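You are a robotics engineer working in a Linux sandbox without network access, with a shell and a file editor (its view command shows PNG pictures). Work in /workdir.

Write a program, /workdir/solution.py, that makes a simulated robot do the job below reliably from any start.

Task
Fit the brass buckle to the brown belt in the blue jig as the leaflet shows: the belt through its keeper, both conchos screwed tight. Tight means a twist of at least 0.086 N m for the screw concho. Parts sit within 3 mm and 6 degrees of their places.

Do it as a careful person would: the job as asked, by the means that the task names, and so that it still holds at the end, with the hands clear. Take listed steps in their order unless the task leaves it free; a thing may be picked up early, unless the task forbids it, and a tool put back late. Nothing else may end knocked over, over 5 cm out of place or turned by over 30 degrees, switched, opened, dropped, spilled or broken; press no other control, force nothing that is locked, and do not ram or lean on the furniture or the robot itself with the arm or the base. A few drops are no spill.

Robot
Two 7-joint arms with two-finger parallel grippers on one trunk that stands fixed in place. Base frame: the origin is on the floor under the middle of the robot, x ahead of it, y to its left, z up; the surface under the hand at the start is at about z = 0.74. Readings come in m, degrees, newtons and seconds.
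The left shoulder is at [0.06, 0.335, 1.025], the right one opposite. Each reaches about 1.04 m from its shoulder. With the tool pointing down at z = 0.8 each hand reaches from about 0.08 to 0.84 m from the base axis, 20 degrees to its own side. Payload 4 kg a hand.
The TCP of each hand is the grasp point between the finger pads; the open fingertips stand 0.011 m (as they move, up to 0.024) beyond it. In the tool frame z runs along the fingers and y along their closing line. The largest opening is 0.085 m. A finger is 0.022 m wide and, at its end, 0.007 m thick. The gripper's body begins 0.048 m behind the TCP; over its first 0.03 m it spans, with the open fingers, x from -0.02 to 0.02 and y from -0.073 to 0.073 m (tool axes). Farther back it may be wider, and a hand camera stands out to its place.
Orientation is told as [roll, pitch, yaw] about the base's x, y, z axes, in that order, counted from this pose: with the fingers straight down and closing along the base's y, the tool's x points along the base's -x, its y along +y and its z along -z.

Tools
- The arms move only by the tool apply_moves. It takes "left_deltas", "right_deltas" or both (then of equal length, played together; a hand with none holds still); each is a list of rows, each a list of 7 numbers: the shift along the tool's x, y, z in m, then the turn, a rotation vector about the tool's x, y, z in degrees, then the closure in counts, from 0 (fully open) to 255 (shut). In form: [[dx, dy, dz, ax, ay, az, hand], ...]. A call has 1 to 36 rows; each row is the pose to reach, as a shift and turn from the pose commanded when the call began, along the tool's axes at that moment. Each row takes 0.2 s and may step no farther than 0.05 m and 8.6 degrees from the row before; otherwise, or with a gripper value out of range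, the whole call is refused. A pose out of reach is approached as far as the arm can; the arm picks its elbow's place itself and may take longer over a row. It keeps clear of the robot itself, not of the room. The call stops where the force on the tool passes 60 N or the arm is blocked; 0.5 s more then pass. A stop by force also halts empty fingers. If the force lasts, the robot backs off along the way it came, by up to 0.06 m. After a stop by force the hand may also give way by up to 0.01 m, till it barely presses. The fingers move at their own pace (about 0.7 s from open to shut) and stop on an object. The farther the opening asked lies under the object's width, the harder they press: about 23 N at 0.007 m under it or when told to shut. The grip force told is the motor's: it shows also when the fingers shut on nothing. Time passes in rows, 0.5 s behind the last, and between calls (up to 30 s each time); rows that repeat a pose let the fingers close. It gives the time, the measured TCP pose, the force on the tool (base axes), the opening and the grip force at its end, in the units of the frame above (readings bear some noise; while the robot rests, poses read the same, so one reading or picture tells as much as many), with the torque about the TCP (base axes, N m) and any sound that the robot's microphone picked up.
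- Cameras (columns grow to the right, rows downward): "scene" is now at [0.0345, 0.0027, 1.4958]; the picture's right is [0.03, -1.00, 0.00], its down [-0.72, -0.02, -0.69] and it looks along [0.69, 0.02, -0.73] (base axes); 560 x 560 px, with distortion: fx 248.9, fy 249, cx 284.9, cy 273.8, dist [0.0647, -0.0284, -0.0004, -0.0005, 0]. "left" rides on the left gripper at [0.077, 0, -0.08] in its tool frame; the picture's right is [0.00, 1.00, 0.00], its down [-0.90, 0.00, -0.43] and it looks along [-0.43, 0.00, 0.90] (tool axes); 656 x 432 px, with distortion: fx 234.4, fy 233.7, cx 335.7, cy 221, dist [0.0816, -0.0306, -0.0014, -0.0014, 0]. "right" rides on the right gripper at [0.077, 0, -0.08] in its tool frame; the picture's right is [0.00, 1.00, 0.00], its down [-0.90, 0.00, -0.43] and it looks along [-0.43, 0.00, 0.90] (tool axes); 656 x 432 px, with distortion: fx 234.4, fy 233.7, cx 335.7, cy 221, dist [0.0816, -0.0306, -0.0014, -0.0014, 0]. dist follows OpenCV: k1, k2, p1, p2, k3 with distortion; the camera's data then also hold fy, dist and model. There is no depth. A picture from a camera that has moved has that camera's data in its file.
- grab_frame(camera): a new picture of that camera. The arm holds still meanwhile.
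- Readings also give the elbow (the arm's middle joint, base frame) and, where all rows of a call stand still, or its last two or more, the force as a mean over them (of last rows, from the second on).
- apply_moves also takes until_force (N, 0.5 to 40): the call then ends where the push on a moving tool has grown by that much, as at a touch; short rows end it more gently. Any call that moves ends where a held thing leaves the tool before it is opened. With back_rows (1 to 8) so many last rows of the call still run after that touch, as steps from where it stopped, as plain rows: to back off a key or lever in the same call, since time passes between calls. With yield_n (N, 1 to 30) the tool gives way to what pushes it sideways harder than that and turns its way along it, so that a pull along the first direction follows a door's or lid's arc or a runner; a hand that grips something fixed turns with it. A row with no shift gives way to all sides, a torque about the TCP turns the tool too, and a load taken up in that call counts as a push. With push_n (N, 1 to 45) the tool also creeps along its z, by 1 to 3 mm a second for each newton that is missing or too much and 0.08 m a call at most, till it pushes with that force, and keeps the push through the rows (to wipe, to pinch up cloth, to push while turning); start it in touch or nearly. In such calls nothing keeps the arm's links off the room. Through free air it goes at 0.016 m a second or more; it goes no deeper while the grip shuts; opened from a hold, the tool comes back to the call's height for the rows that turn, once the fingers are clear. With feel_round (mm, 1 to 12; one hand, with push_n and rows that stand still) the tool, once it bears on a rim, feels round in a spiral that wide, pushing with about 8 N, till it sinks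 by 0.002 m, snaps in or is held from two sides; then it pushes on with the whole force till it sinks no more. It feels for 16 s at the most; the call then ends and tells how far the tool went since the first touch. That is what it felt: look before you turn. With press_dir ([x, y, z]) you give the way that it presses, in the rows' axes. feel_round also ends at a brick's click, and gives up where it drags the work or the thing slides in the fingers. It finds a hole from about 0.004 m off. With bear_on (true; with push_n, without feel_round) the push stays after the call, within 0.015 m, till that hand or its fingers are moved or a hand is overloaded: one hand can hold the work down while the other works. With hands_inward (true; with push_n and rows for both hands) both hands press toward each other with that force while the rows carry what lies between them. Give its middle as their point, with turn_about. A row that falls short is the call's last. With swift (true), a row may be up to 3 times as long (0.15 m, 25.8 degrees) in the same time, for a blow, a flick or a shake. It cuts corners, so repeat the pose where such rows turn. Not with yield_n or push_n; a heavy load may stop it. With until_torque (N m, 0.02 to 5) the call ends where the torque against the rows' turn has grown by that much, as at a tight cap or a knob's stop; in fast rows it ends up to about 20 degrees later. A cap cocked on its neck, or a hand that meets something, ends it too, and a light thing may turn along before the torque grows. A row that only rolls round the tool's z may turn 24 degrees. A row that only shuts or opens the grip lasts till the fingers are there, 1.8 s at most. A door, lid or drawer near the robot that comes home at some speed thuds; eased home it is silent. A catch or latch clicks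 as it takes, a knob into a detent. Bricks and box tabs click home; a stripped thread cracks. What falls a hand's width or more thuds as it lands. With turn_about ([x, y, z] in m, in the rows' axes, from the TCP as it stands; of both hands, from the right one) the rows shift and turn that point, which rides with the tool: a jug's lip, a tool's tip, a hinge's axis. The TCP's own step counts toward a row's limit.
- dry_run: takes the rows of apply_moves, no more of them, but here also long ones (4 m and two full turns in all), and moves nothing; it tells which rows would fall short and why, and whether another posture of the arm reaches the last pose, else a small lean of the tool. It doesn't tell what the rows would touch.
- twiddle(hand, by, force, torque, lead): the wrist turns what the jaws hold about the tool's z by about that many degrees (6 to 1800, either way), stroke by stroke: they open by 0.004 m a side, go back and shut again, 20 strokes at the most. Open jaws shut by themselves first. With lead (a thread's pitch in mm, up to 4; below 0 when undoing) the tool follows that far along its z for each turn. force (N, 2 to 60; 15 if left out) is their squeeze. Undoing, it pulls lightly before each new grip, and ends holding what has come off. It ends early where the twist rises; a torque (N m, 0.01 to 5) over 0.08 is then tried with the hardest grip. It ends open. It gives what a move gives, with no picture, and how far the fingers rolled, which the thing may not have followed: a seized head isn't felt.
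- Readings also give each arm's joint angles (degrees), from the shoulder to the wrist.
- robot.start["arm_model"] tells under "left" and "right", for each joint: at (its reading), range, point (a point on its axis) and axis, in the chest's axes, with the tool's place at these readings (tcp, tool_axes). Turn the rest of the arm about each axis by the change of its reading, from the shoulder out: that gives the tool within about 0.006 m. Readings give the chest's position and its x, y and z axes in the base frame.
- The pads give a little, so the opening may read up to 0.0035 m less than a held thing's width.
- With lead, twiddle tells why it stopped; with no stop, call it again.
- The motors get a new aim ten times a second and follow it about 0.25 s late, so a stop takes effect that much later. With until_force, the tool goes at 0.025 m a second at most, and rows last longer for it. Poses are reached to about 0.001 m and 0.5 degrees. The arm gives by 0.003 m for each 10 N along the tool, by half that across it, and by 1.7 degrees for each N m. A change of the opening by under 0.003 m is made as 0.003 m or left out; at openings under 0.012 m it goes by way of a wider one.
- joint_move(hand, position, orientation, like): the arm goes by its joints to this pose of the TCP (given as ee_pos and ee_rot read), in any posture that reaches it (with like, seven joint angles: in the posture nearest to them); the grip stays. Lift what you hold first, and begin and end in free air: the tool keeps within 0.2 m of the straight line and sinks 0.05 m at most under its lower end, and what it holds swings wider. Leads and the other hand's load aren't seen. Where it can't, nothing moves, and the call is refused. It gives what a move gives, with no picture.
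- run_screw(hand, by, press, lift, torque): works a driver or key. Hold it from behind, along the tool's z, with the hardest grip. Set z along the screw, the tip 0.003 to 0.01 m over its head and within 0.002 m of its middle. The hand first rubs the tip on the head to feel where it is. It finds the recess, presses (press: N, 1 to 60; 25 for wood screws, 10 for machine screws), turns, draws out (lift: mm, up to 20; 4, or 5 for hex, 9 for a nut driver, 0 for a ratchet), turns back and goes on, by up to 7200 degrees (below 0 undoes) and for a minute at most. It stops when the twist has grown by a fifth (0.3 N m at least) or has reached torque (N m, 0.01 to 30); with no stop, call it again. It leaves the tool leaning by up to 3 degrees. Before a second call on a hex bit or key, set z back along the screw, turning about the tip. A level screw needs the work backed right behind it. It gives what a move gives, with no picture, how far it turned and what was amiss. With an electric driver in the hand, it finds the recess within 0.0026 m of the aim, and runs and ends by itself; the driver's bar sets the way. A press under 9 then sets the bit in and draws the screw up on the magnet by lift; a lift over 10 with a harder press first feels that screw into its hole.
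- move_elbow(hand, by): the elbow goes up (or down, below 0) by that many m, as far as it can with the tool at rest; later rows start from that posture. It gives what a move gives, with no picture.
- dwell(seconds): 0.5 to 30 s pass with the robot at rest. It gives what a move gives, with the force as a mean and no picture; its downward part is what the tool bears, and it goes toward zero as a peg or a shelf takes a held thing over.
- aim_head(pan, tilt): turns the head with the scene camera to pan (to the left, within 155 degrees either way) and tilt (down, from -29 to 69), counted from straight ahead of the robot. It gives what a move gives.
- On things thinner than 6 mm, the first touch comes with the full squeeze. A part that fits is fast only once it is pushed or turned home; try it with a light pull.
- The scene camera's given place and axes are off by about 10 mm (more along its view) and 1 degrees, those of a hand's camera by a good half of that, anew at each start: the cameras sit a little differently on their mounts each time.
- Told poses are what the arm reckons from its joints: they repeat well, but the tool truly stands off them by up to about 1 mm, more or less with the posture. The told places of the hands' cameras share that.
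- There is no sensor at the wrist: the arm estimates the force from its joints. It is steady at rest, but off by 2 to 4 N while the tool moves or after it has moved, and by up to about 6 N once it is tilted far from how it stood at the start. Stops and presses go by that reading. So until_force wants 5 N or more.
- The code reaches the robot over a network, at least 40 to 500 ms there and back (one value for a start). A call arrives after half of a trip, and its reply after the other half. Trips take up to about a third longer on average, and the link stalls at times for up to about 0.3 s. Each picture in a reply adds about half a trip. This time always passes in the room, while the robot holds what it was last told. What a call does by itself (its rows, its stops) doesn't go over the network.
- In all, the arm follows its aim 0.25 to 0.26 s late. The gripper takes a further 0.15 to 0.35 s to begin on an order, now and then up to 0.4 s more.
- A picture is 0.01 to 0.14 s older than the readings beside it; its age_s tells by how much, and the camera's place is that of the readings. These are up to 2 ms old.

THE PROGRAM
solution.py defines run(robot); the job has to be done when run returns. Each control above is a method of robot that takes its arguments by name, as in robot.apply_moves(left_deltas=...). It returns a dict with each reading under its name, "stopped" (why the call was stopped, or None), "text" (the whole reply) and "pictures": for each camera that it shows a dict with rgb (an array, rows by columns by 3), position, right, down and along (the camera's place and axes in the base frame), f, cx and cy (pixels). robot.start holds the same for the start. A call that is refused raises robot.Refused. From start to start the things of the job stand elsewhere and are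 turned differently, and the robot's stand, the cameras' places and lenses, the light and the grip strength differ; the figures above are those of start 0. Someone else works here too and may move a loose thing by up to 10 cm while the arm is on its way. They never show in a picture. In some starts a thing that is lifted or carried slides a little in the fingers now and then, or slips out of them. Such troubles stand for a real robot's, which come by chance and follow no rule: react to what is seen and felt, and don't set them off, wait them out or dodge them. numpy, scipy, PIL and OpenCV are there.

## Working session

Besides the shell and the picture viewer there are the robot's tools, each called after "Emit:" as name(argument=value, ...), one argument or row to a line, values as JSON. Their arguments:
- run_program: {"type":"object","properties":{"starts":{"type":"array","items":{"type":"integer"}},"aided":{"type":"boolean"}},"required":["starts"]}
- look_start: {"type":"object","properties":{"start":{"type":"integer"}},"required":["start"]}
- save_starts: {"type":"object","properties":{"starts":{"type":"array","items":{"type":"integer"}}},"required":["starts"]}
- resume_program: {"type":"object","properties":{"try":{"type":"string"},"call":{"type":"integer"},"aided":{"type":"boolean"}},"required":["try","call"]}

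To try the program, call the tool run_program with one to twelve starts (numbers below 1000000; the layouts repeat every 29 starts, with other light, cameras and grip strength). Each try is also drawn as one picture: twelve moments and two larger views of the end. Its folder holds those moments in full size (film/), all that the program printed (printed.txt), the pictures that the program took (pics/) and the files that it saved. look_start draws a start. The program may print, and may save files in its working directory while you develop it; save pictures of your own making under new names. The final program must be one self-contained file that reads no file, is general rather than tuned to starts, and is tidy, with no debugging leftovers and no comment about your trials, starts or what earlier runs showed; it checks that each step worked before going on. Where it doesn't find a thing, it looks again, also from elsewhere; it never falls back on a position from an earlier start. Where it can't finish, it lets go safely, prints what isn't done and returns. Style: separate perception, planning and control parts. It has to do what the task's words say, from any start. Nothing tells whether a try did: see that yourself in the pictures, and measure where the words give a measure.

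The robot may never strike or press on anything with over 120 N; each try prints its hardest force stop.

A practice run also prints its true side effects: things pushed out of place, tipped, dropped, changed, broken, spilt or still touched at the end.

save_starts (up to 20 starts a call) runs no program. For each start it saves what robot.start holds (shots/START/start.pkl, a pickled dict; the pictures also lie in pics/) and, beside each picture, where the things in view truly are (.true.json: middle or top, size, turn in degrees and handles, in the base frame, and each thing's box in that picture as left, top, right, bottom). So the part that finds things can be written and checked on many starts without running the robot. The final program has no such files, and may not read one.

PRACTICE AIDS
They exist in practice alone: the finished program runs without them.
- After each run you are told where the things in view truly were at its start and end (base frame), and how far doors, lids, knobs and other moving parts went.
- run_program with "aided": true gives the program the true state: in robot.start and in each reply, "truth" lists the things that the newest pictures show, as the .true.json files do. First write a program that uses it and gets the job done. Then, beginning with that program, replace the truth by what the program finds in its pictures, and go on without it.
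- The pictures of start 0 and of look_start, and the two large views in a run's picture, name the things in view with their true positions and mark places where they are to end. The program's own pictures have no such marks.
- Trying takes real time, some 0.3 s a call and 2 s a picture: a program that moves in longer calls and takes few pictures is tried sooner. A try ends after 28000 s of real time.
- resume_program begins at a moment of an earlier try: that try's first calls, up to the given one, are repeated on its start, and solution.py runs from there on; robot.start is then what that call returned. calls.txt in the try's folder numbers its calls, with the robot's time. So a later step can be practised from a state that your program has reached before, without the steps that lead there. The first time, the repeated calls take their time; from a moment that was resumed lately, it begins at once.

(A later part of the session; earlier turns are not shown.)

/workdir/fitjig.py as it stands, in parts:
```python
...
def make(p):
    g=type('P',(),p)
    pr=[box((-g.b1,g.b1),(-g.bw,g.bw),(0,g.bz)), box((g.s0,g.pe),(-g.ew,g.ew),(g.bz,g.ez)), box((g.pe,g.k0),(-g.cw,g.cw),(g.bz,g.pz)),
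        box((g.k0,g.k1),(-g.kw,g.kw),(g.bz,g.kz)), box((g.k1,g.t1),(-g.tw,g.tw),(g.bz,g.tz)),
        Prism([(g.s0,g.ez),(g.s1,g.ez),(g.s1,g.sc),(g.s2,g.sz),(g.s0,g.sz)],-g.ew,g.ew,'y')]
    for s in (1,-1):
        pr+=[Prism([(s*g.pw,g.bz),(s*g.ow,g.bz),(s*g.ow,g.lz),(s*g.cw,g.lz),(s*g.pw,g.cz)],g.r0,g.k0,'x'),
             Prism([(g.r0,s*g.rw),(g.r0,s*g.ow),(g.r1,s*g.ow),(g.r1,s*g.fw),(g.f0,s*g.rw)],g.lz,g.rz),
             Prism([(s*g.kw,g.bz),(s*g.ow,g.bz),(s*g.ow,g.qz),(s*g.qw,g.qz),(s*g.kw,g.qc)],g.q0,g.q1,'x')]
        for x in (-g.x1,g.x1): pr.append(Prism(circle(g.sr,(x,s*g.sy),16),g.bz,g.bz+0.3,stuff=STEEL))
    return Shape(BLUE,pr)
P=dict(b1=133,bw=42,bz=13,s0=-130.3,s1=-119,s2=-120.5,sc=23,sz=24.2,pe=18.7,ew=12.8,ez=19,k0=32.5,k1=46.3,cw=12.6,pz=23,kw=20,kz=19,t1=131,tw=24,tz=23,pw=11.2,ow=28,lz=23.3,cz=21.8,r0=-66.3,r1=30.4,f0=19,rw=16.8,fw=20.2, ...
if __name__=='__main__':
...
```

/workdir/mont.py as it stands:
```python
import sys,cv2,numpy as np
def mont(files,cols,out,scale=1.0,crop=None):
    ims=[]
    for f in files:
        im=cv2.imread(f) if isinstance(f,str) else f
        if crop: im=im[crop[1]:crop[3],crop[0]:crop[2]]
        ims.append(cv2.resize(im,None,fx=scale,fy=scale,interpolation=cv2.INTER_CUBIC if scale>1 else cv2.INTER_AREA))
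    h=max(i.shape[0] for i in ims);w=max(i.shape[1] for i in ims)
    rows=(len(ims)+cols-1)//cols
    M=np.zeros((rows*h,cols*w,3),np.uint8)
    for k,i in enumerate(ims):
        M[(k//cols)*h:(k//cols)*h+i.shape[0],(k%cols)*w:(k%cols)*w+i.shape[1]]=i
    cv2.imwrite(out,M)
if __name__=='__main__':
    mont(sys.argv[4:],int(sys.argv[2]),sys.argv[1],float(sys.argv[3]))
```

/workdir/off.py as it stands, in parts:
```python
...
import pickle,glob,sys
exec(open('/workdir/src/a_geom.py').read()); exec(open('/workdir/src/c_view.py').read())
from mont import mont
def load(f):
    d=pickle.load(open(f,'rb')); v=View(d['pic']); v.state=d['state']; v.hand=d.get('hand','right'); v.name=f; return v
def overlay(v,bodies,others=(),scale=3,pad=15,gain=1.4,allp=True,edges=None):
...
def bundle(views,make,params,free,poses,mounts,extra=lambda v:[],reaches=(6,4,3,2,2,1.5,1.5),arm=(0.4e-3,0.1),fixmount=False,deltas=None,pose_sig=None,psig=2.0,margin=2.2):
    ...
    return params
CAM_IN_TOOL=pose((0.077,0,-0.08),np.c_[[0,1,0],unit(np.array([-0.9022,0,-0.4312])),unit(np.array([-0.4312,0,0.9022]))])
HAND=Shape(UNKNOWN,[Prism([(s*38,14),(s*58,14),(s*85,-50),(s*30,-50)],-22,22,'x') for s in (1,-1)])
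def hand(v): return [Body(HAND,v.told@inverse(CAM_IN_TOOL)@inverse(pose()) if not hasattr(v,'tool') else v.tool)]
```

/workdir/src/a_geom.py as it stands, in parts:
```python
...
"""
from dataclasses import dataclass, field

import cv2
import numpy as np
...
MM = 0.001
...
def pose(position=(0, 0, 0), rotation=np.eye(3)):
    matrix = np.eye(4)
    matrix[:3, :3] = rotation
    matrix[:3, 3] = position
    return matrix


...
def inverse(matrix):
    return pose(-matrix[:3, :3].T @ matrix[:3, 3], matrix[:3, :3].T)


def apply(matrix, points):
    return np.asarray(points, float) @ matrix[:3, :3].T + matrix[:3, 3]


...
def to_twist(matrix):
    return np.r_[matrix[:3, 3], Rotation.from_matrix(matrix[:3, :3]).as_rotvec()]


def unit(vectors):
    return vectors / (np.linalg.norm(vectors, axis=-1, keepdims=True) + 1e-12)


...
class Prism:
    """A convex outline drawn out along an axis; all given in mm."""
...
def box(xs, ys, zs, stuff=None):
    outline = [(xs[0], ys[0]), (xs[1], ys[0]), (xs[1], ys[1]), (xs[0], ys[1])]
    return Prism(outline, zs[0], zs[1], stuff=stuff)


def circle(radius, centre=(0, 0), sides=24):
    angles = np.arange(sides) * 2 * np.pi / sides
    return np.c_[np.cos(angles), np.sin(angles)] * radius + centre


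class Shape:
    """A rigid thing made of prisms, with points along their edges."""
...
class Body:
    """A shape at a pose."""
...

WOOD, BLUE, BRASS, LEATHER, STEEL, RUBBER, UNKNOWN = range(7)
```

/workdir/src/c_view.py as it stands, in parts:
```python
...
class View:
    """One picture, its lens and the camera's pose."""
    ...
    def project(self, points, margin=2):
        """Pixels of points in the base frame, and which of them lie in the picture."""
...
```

View /workdir/v/m.png

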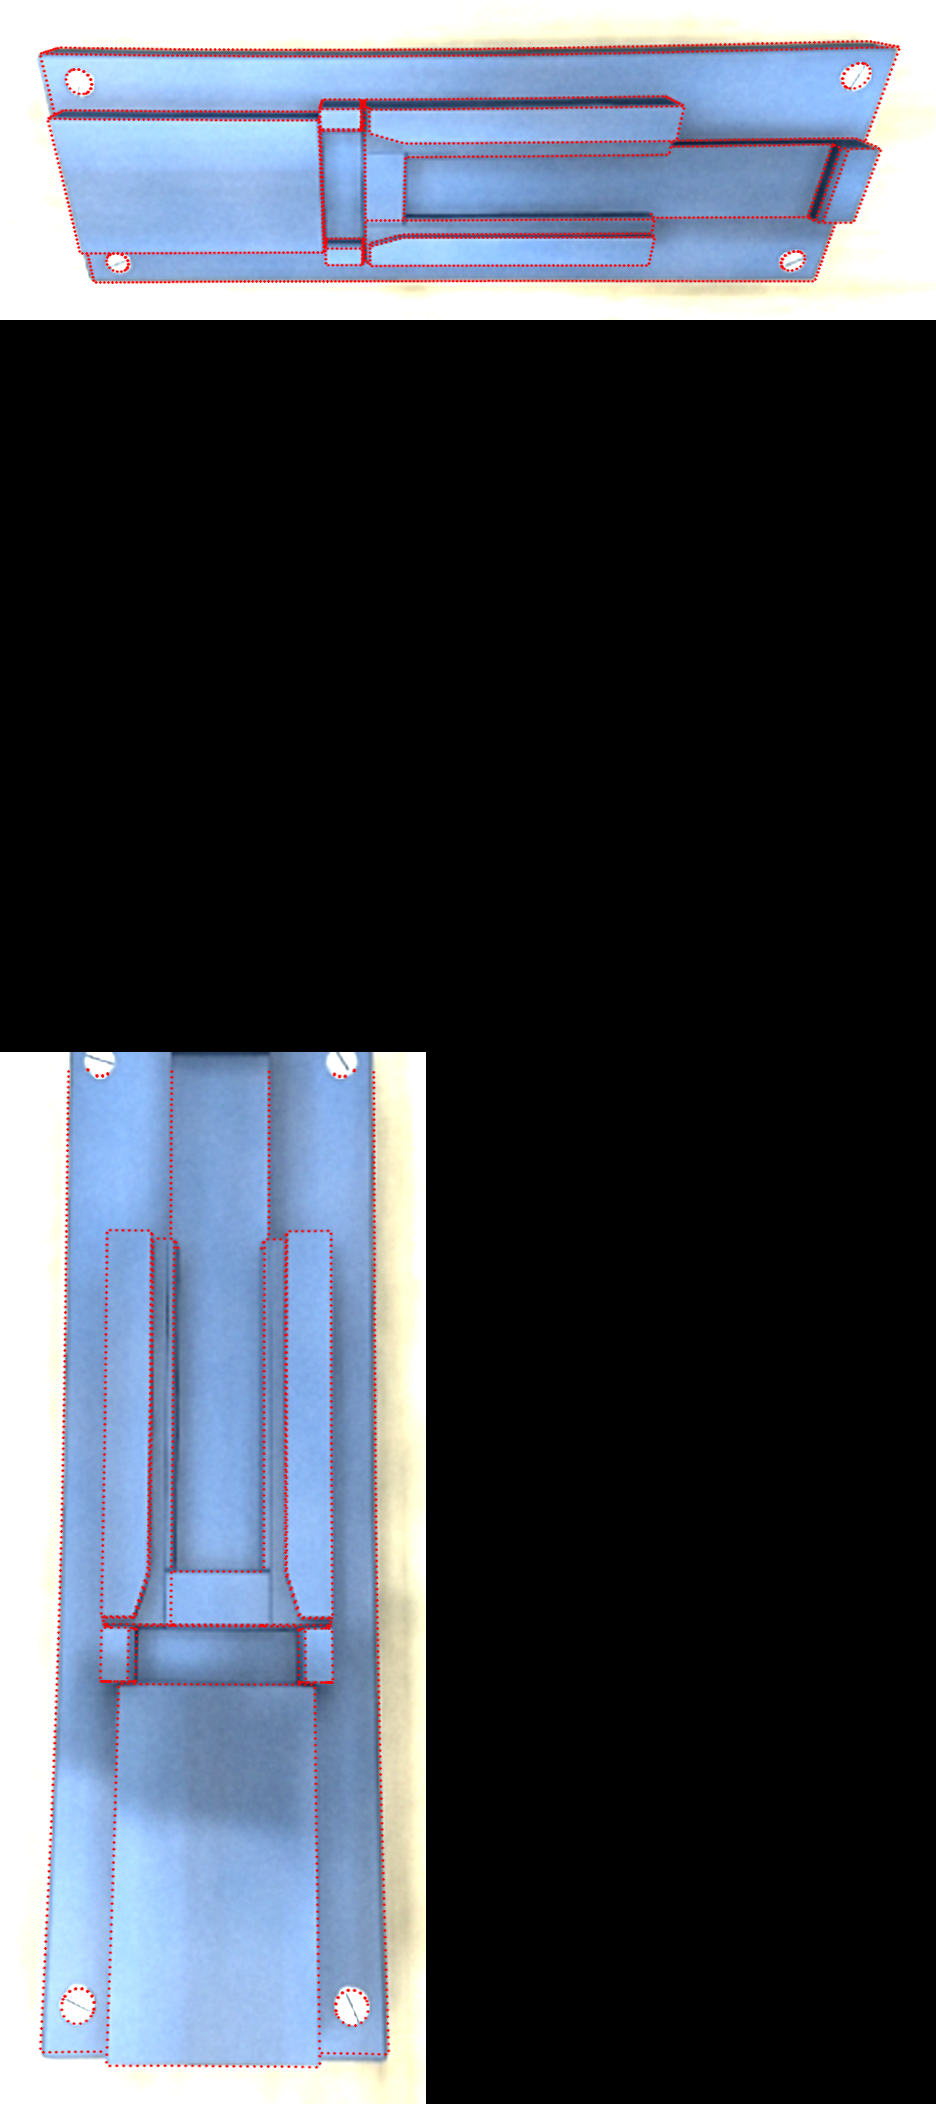

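```bash
cd /workdir && sed -i 's/box((-g.b1,g.b1)/box((g.b0,g.b1)/; s/P=dict(b1=133,/P=dict(b0=-132.5,b1=135.5,/' fitjig.py && cat > t.py <<'E'
from off import *
import fitjig
V=[];W=[]
for f in [f'runs/004_start0/snap_j{k:02d}.pkl' for k in (0,1,2,3,7,10,11,18,19,20,21,22,23,24,25,26,27,28)]: v=load(f); v.key='0r'; v.pkey='0r'; V.append(v)
for f in sorted(glob.glob('runs/005_start1/snap_j*.pkl')): v=load(f); v.key='1l'; v.pkey='1l'; W.append(v)
P,poses,mounts=pickle.load(open('jig2.pkl','rb')); P['b0']=-132.5; P['b1']=135.5; P['cw']=12.4
bundle(V+W,fitjig.make,P,[k for k in P if k not in('tz',)],poses,mounts,extra=hand,reaches=(3,3,3,2,2,2,1.5,1.5,1.5,1.2,1.2),margin=1.8,pose_sig=[.01,.01,.002,1e-6,1e-6,.1],psig=1.0)
pickle.dump((P,poses,mounts),open('jig3.pkl','wb'))
b=Body(fitjig.make(P),poses['0r'])
mont([overlay(V[i],[b],hand(V[i]),gain=1.5,scale=4.5) for i in (7,)],1,'v/m.png')
E
time python3 t.py | tail -5
```

```text
b1=136.03(0.15)  bw=41.66(0.05)  bz=13.02(0.05)  s0=-130.21(0.16)  s1=-118.92(0.15)  s2=-120.85(0.89)  sc=23.43(0.12)  sz=24.61(0.10)  pe=18.61(0.08)  ew=12.78(0.03)  ez=19.60(0.09)  k0=31.91(0.07)  k1=46.69(0.09)  cw=11.40(0.03)  pz=23.20(0.12)  kw=20.49(0.10)  kz=19.57(0.12)  t1=131.26(0.15)  tw=23.76(0.03)  pw=10.67(0.19)  ow=27.80(0.03)  lz=23.87(0.06)  cz=21.69(0.96)  r0=-66.25(0.10)  r1=30.40(0.09)  f0=19.17(0.33)  rw=16.79(0.03)  fw=20.16(0.10)  rz=26.57(0.05)  qz=25.85(0.07)  qw=21.28(0.06)  qc=24.50(0.76)  q0=32.98(0.09)  q1=45.95(0.09)  x1=123.89(0.14)  sy=33.10(0.05)  sr=3.95(0.03)  b0=-133.85(0.15)
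mount 0r [2.88 1.36 5.01] [ 0.587 -0.217  0.038]
mount 1l [-8.2  -3.64  2.78] [ 0.049 -0.384 -0.005]
pose 0r [0.7043 0.0016 0.7408] -89.92 0.0
pose 1l [0.6553 0.1006 0.7403] -90.12 0.0
real	0m40.507s
user	1m4.955s
sys	0m0.534s
```

View /workdir/v/m.png

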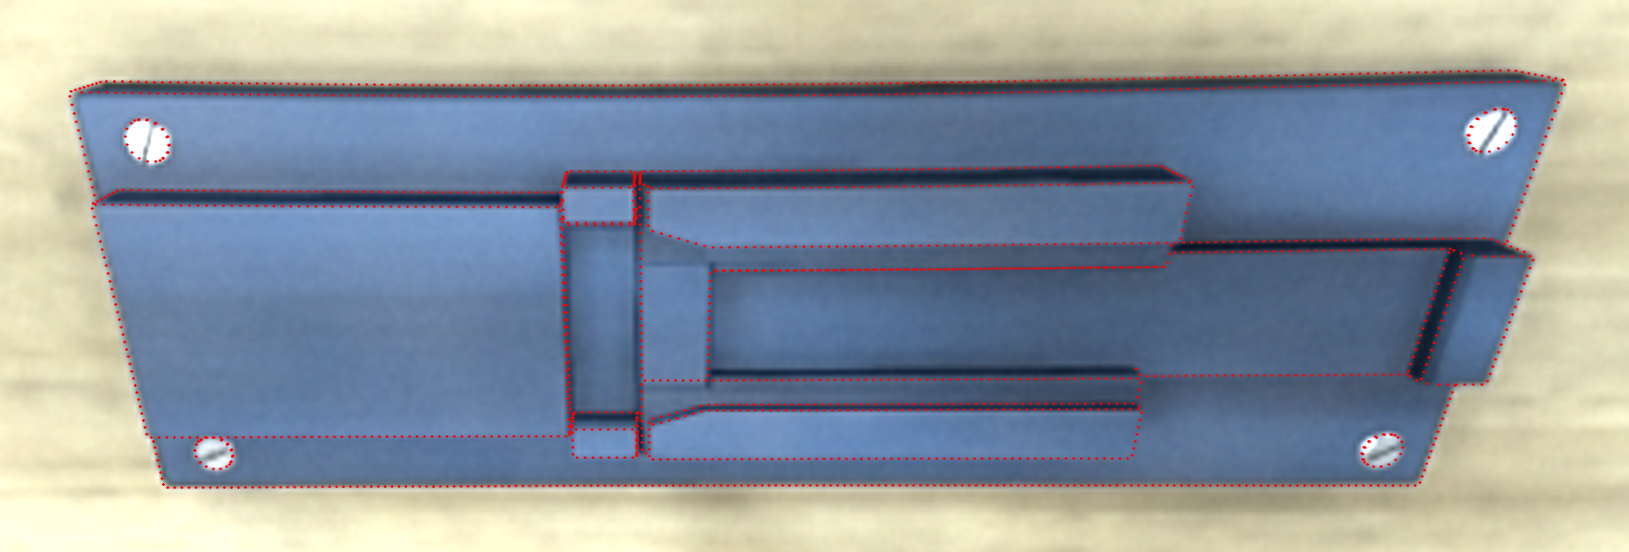

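```bash
cd /workdir && cat > src/b_models.py <<'E'


# ============================================================== the things and their sizes

def jig_shape():
    """Origin on the table under the base's middle; x runs from the end stop towards the belt's coil."""
    prisms = [box((-135, 135), (-41.7, 41.7), (0, 13)),
              box((-131.3, 17.6), (-12.8, 12.8), (13, 19.6)),
              Prism([(-131.3, 19.6), (-120, 19.6), (-120, 23.4), (-122, 24.6), (-131.3, 24.6)], -12.8, 12.8, "y"),
              box((17.6, 31), (-11.6, 11.6), (13, 23.4)),
              box((31, 45.6), (-20.5, 20.5), (13, 19.6)),
              box((45.6, 130.2), (-23.8, 23.8), (13, 23.9))]
    for side in (1, -1):
        ledge = np.array([(10.7, 13), (27.8, 13), (27.8, 23.9), (11.6, 23.9), (10.7, 21.7)])
        rail = np.array([(-67.3, 16.8), (-67.3, 27.8), (29.4, 27.8), (29.4, 20.2), (18.1, 16.8)])
        slot_end = np.array([(20.5, 13), (27.8, 13), (27.8, 25.9), (21.3, 25.9), (20.5, 24.5)])
        prisms += [Prism(ledge * (side, 1), -67.3, 31, "x"), Prism(rail * (1, side), 23.9, 26.6),
                   Prism(slot_end * (side, 1), 32, 45, "x")]
        prisms += [Prism(circle(4, (x, side * 33.1), 12), 13, 13.3, stuff=STEEL) for x in (-125, 123)]
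    return Shape(BLUE, prisms, spacing=2 * MM)


def holder_shape():
    screws = [Prism(circle(4, (side * 45, -side * 11), 12), 15.6, 16, stuff=STEEL) for side in (1, -1)]
    return Shape(LEATHER, [box((-52, 52), (-19, 19), (0, 15.6)), *screws])


def buckle_shape():
    """Origin on the underside; x runs from the frame towards the tang's end."""
    prisms = [box((-18.7, 68), (-10, 10), (0, 4)), box((-24, -18.7), (-23, 23), (0, 9)),
              Prism([(-68, -18), (-68, 18), (-62.7, 23), (-62.7, -23)], 0, 9),
              box((-62.7, -24), (17.7, 23), (0, 9)), box((-62.7, -24), (-23, -17.7), (0, 9)),
              box((-67, -20), (-1.6, 1.6), (9, 12))]
    prisms += [Prism(circle(2.7, (x, 0), 10), -0.05, 4.05, stuff=DARK) for x in TANG_HOLES]
    return Shape(BRASS, prisms, spacing=1 * MM)


def keeper_shape():
    """Origin on the underside; the belt goes through along x."""
    return Shape(BRASS, [box((-6, 6), (-19.3, 19.3), (0, 2)), box((-6, 6), (-19.3, 19.3), (12.5, 14.5)),
                         box((-6, 6), (17.2, 19.3), (2, 12.5)), box((-6, 6), (-19.3, -17.2), (2, 12.5))],
                 spacing=0.7 * MM)


def belt_shape():
    """Origin on the underside; x runs from the tip towards the coil."""
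    strap = [(-99.5, -13), (-99.5, 13), (-96.5, 16), (67, 16), (67, -16), (-96.5, -16)]
    holes = [Prism(circle(3.5, (x, 0), 10), -0.05, 3.85, stuff=UNKNOWN) for x in BELT_HOLES]
    return Shape(LEATHER, [Prism(strap, 0, 3.8), Prism(circle(32, (67, 34), 36), -16, 16, "y"), *holes])


def concho_shape():
    """Origin under the head: a knurled rim that looks dark, a bright domed top and the shank."""
    return Shape(STEEL, [Prism(circle(10.5), 0, 7.3, stuff=DARK), Prism(circle(10.5), 7.3, 7.5),
                         Prism(circle(5.5, sides=12), 7.5, 10.2), Prism(circle(2.5, sides=8), -7, 0, stuff=DARK)],
                 spacing=1 * MM)


def tip_length(opening):
    """How far the fingertips stand beyond the TCP: they swing forward as they shut."""
    return np.sqrt((57.1 * MM) ** 2 - (opening / 2 - 5.5 * MM) ** 2) - 32.5 * MM


@lru_cache(maxsize=None)
def hand_shape(opening_mm):
    """The gripper in the tool's frame: palm, wrist, camera, and each finger with its two links."""
    def link(start, end, half):
        span = unit(np.subtract(end, start)) * half
        across = span[::-1] * (1, -1)
        return np.array([start - span + across, start - span - across, end + span - across, end + span + across])

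    face, tip = opening_mm / 2, tip_length(opening_mm * MM) / MM
    swing = np.radians(41.1) - np.arcsin((face - 4.9) / 57.1)
    knuckle = np.array([30.6 + 31.7 * np.cos(swing - 0.12), -83.5 + 31.7 * np.sin(swing - 0.12)])
    pieces = [(np.array([(face, tip), (face + 7.5, tip), (face + 7.5, tip - 38), (face, tip - 38)]), 11),
              (np.array([(face + 7, tip - 9), (face + 11, tip - 12), (face + 20, tip - 40), (face + 30, tip - 47),
                         (face + 28, tip - 57), (face + 2, tip - 48)]), 11),
              (link((12.7, -77), (face + 7.8, tip - 45), 6.5), 19.5),
              (link(knuckle, (face + 25.3, tip - 51), 7), 14)]
    prisms = [Prism(outline * (side, 1), -half, half, "x") for outline, half in pieces for side in (1, -1)]
    prisms += [Prism([(-16, -66), (16, -66), (38, -90), (38, -140), (-38, -140), (-38, -90)], -42, 42, "y"),
               Prism(circle(55, sides=12), -300, -140)]
    return Shape(UNKNOWN, prisms, spacing=5 * MM)


TANG_HOLES = (10, 54)           # mm along the buckle
BELT_HOLES = (-71.8, -27.8)     # mm along the belt
JIG, HOLDER, CONCHO = jig_shape(), holder_shape(), concho_shape()
BUCKLE, KEEPER, BELT = buckle_shape(), keeper_shape(), belt_shape()
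CAMERA = Shape(UNKNOWN, [box((40, 105), (-25, 25), (-115, -68))], spacing=8 * MM)
E
python3 - <<'E'
import re
s=open('/workdir/src/a_geom.py').read()
s=s.replace("WOOD, BLUE, BRASS, LEATHER, STEEL, RUBBER, UNKNOWN = range(7)","WOOD, BLUE, BRASS, LEATHER, STEEL, DARK, UNKNOWN = range(7)")
s=s.replace("from dataclasses import dataclass, field\n","from dataclasses import dataclass, field\nfrom functools import cached_property, lru_cache\n")
open('/workdir/src/a_geom.py','w').write(s)
s=open('/workdir/src/c_view.py').read().replace('RUBBER','DARK'); open('/workdir/src/c_view.py','w').write(s)
s=open('/workdir/off.py').read().replace("exec(open('/workdir/src/c_view.py').read())","exec(open('/workdir/src/b_models.py').read()); exec(open('/workdir/src/c_view.py').read()); RUBBER=DARK"); open('/workdir/off.py','w').write(s)
E
ls runs/007_start0/snap*.png | xargs -n1 basename | tr '\n' ' '
cat > t.py <<'E'
from off import *
P,poses,mounts=pickle.load(open('jig3.pkl','rb'))
ims=[]
for f in ['runs/008_start0/snap_c0.pkl','runs/011_start0/snap_c3.pkl','runs/009_start0/snap_h0.pkl','runs/008_start0/snap_s3.pkl']:
    v=load(f); v.pose=v.told@mounts['0r']; st=v.state
    T=pose(st['right_ee_pos'],Rotation.from_euler('xyz',st['right_ee_rot'],degrees=True).as_matrix()@np.diag([-1,1,-1]))
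    sh=hand_shape(round(st['right_opening']*1000))
    im=np.clip(255*(cv2.resize(v.rgb,None,fx=1.4,fy=1.4,interpolation=cv2.INTER_CUBIC).clip(0)/255)**0.6,0,255).astype(np.uint8)[:,:,::-1].copy()
    for p in sh.prisms[:-1]:
        for a,b,_,_ in p.edges:
            px,ok=v.project(apply(T,np.linspace(p.corners[a],p.corners[b],40)))
            for q in px[ok]: cv2.circle(im,tuple(np.round(((q+0.5)*1.4-0.5)*16).astype(int)),8,(0,0,255),-1,cv2.LINE_AA,4)
    ims.append(im[150:])
mont(ims,2,'v/m.png')
E
python3 t.py
```

```text
snap_b0.png snap_b1.png snap_b2.png snap_b3.png snap_b4.png snap_b5.png snap_b6.png snap_k0.png snap_k1.png snap_k2.png snap_k3.png snap_k4.png snap_k5.png snap_k6.png snap_touch22.png snap_touch46.png snap_touch85.png Traceback (most recent call last):
  File "/workdir/t.py", line 6, in <module>
    T=pose(st['right_ee_pos'],Rotation.from_euler('xyz',st['right_ee_rot'],degrees=True).as_matrix()@np.diag([-1,1,-1]))
           ~~^^^^^^^^^^^^^^^^
KeyError: 'right_ee_pos'
```

```bash
cd /workdir && python3 - <<'E'
from off import *
v=load('runs/011_start0/snap_c3.pkl'); print({k:(x if k!='truth' else '') for k,x in v.state.items()})
d=pickle.load(open('runs/011_start0/snap_c3.pkl','rb'))['pic']; print({k:x for k,x in d.items() if k!='rgb'})
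for s in range(6):
    d=pickle.load(open(f'shots/{s}/start.pkl','rb'))
    for h in ('left','right'):
        T=inverse(pose(d[h+'_ee_pos'],Rotation.from_euler('xyz',d[h+'_ee_rot'],degrees=True).as_matrix()@np.diag([-1,1,-1])))@View(d['pictures'][h]).told
        t=to_twist(inverse(CAM_IN_TOOL)@T); print(s,h,(T[:3,3]*1000).round(2),np.degrees(t[3:]).round(2))
print(d.keys())
E
```

```text
{'stopped': None, 'text': 'taken', 'taken': '', 'truth': ''}
{'position': array([0.77  , 0.0374, 0.8916]), 'right': array([ 0.4981, -0.8671,  0.0033]), 'down': array([-0.7831, -0.4482,  0.4311]), 'along': array([-0.3723, -0.2173, -0.9023]), 'f': 234.4, 'cx': 335.7, 'cy': 221.0, 'fy': 233.7, 'dist': array([ 0.0816, -0.0306, -0.0014, -0.0014,  0.    ]), 'model': 'radial', 'age_s': 0.029}
0 left [ 77.1    0.59 -80.6 ] [ 0.02 -0.02 -0.04]
0 right [ 77.1   0.2 -80.3] [-0.    0.03 -0.05]
1 left [ 7.65e+01 -3.00e-02 -8.06e+01] [ 0.08 -0.04  0.03]
1 right [ 76.76   0.52 -80.74] [ 0.09 -0.06 -0.01]
2 left [ 77.4   -0.76 -80.3 ] [-0.06 -0.04  0.  ]
2 right [ 76.5   -0.19 -80.4 ] [-0.05 -0.06 -0.02]
3 left [ 76.6   0.1 -80.3] [ 0.09 -0.02  0.08]
3 right [ 76.86   0.3  -80.83] [0.16 0.05 0.09]
4 left [ 76.8   0.7 -80.3] [ 0.03  0.02 -0.02]
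4 right [ 77.06   0.16 -80.74] [ 0.1   0.04 -0.  ]
5 left [ 77.5   0.  -80.5] [-0.09 -0.03 -0.1 ]
5 right [ 76.9  -0.4 -80.7] [-0.06 -0.02 -0.08]
dict_keys(['stopped', 'text', 'clock', 'left_ee_pos', 'left_ee_rot', 'left_ft_force', 'left_ft_torque', 'left_opening', 'left_gripper_force', 'left_joint angles', 'left_elbow', 'right_ee_pos', 'right_ee_rot', 'right_ft_force', 'right_ft_torque', 'right_opening', 'right_gripper_force', 'right_joint angles', 'right_elbow', 'chest position', 'chest axes', 'head pan, tilt', 'pictures', 'arm_model'])
```

```bash
cd /workdir && python3 - <<'E'
from off import *
import re
def tl(v): return v.told@inverse(CAM_IN_TOOL)
L=[l for l in open('runs/009_start0/printed.txt') if ' r ' in l]
for k,i in enumerate([1,2,3,4,6,7,8,9]):
    m=re.findall(r'\[([^\]]*)\]',L[i]); p=np.array(eval(m[0])); r=eval(m[1])
    T=pose(p/1000,Rotation.from_euler('xyz',r,degrees=True).as_matrix()@np.diag([-1,1,-1]))
    v=load(f'runs/009_start0/snap_h{k}.pkl'); X=inverse(T)@v.told
    print((X[:3,3]*1000).round(2),np.degrees(to_twist(inverse(CAM_IN_TOOL)@X)[3:]).round(2),(tl(v)[:3,3]*1000-p).round(2),m[2])
E
```

```text
[ 77.02  -0.33 -80.47] [ 0.02  0.04 -0.05] [-0.23  0.05  0.44] -0.4, 0.2, -0.2
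[ 76.69  -0.16 -80.14] [-0.01 -0.    0.01] [-0.17 -0.23  0.28] -0.7, 0.5, 0.1
[ 76.39   0.17 -80.17] [ 0.09 -0.01 -0.04] [-0.19 -0.48  0.05] -0.4, 0.4, 0.1
[ 7.692e+01  3.000e-02 -8.068e+01] [ 0.11  0.06 -0.02] [ 0.   -0.16  0.54] -0.9, 0.2, 0.3
[ 7.679e+01 -5.000e-02 -8.065e+01] [ 0.03 -0.01 -0.02] [-0.06 -0.04  0.64] -0.9, 0.9, -0.1
[ 7.691e+01 -5.000e-02 -8.096e+01] [ 0.1   0.03 -0.02] [-0.57  0.02  0.61] -0.4, 0.7, 0.0
[ 76.91  -0.15 -80.6 ] [ 0.    0.06 -0.05] [-0.41 -0.01  0.44] -0.2, 0.9, 0.4
[ 76.64  -0.3  -80.75] [-0.02  0.14 -0.03] [-0.25  0.11  0.82] -0.6, 0.0, -0.5
```

```bash
cd /workdir && sed -i 's/^CAM_IN_TOOL=pose((0.077,0,-0.08)/CAM_IN_TOOL=pose((0.0768,0,-0.0805)/' off.py && cat > t.py <<'E'
from off import *
P,poses,mounts=pickle.load(open('jig3.pkl','rb'))
ims=[]
for f,o in [('runs/008_start0/snap_c0.pkl',39),('runs/011_start0/snap_c3.pkl',22),('runs/009_start0/snap_h0.pkl',85),('runs/008_start0/snap_s3.pkl',32)]:
    v=load(f); v.pose=v.told@mounts['0r']; st=v.state
    T=v.told@inverse(CAM_IN_TOOL)
    sh=hand_shape(o)
    im=np.clip(255*(cv2.resize(v.rgb,None,fx=1.4,fy=1.4,interpolation=cv2.INTER_CUBIC).clip(0)/255)**0.6,0,255).astype(np.uint8)[:,:,::-1].copy()
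    for p in sh.prisms[:-1]:
        for a,b,_,_ in p.edges:
            px,ok=v.project(apply(T,np.linspace(p.corners[a],p.corners[b],40)))
            for q in px[ok]: cv2.circle(im,tuple(np.round(((q+0.5)*1.4-0.5)*16).astype(int)),8,(0,0,255),-1,cv2.LINE_AA,4)
    ims.append(im[150:])
mont(ims,2,'v/m.png')
E
python3 t.py
```

```text
(no output)
```

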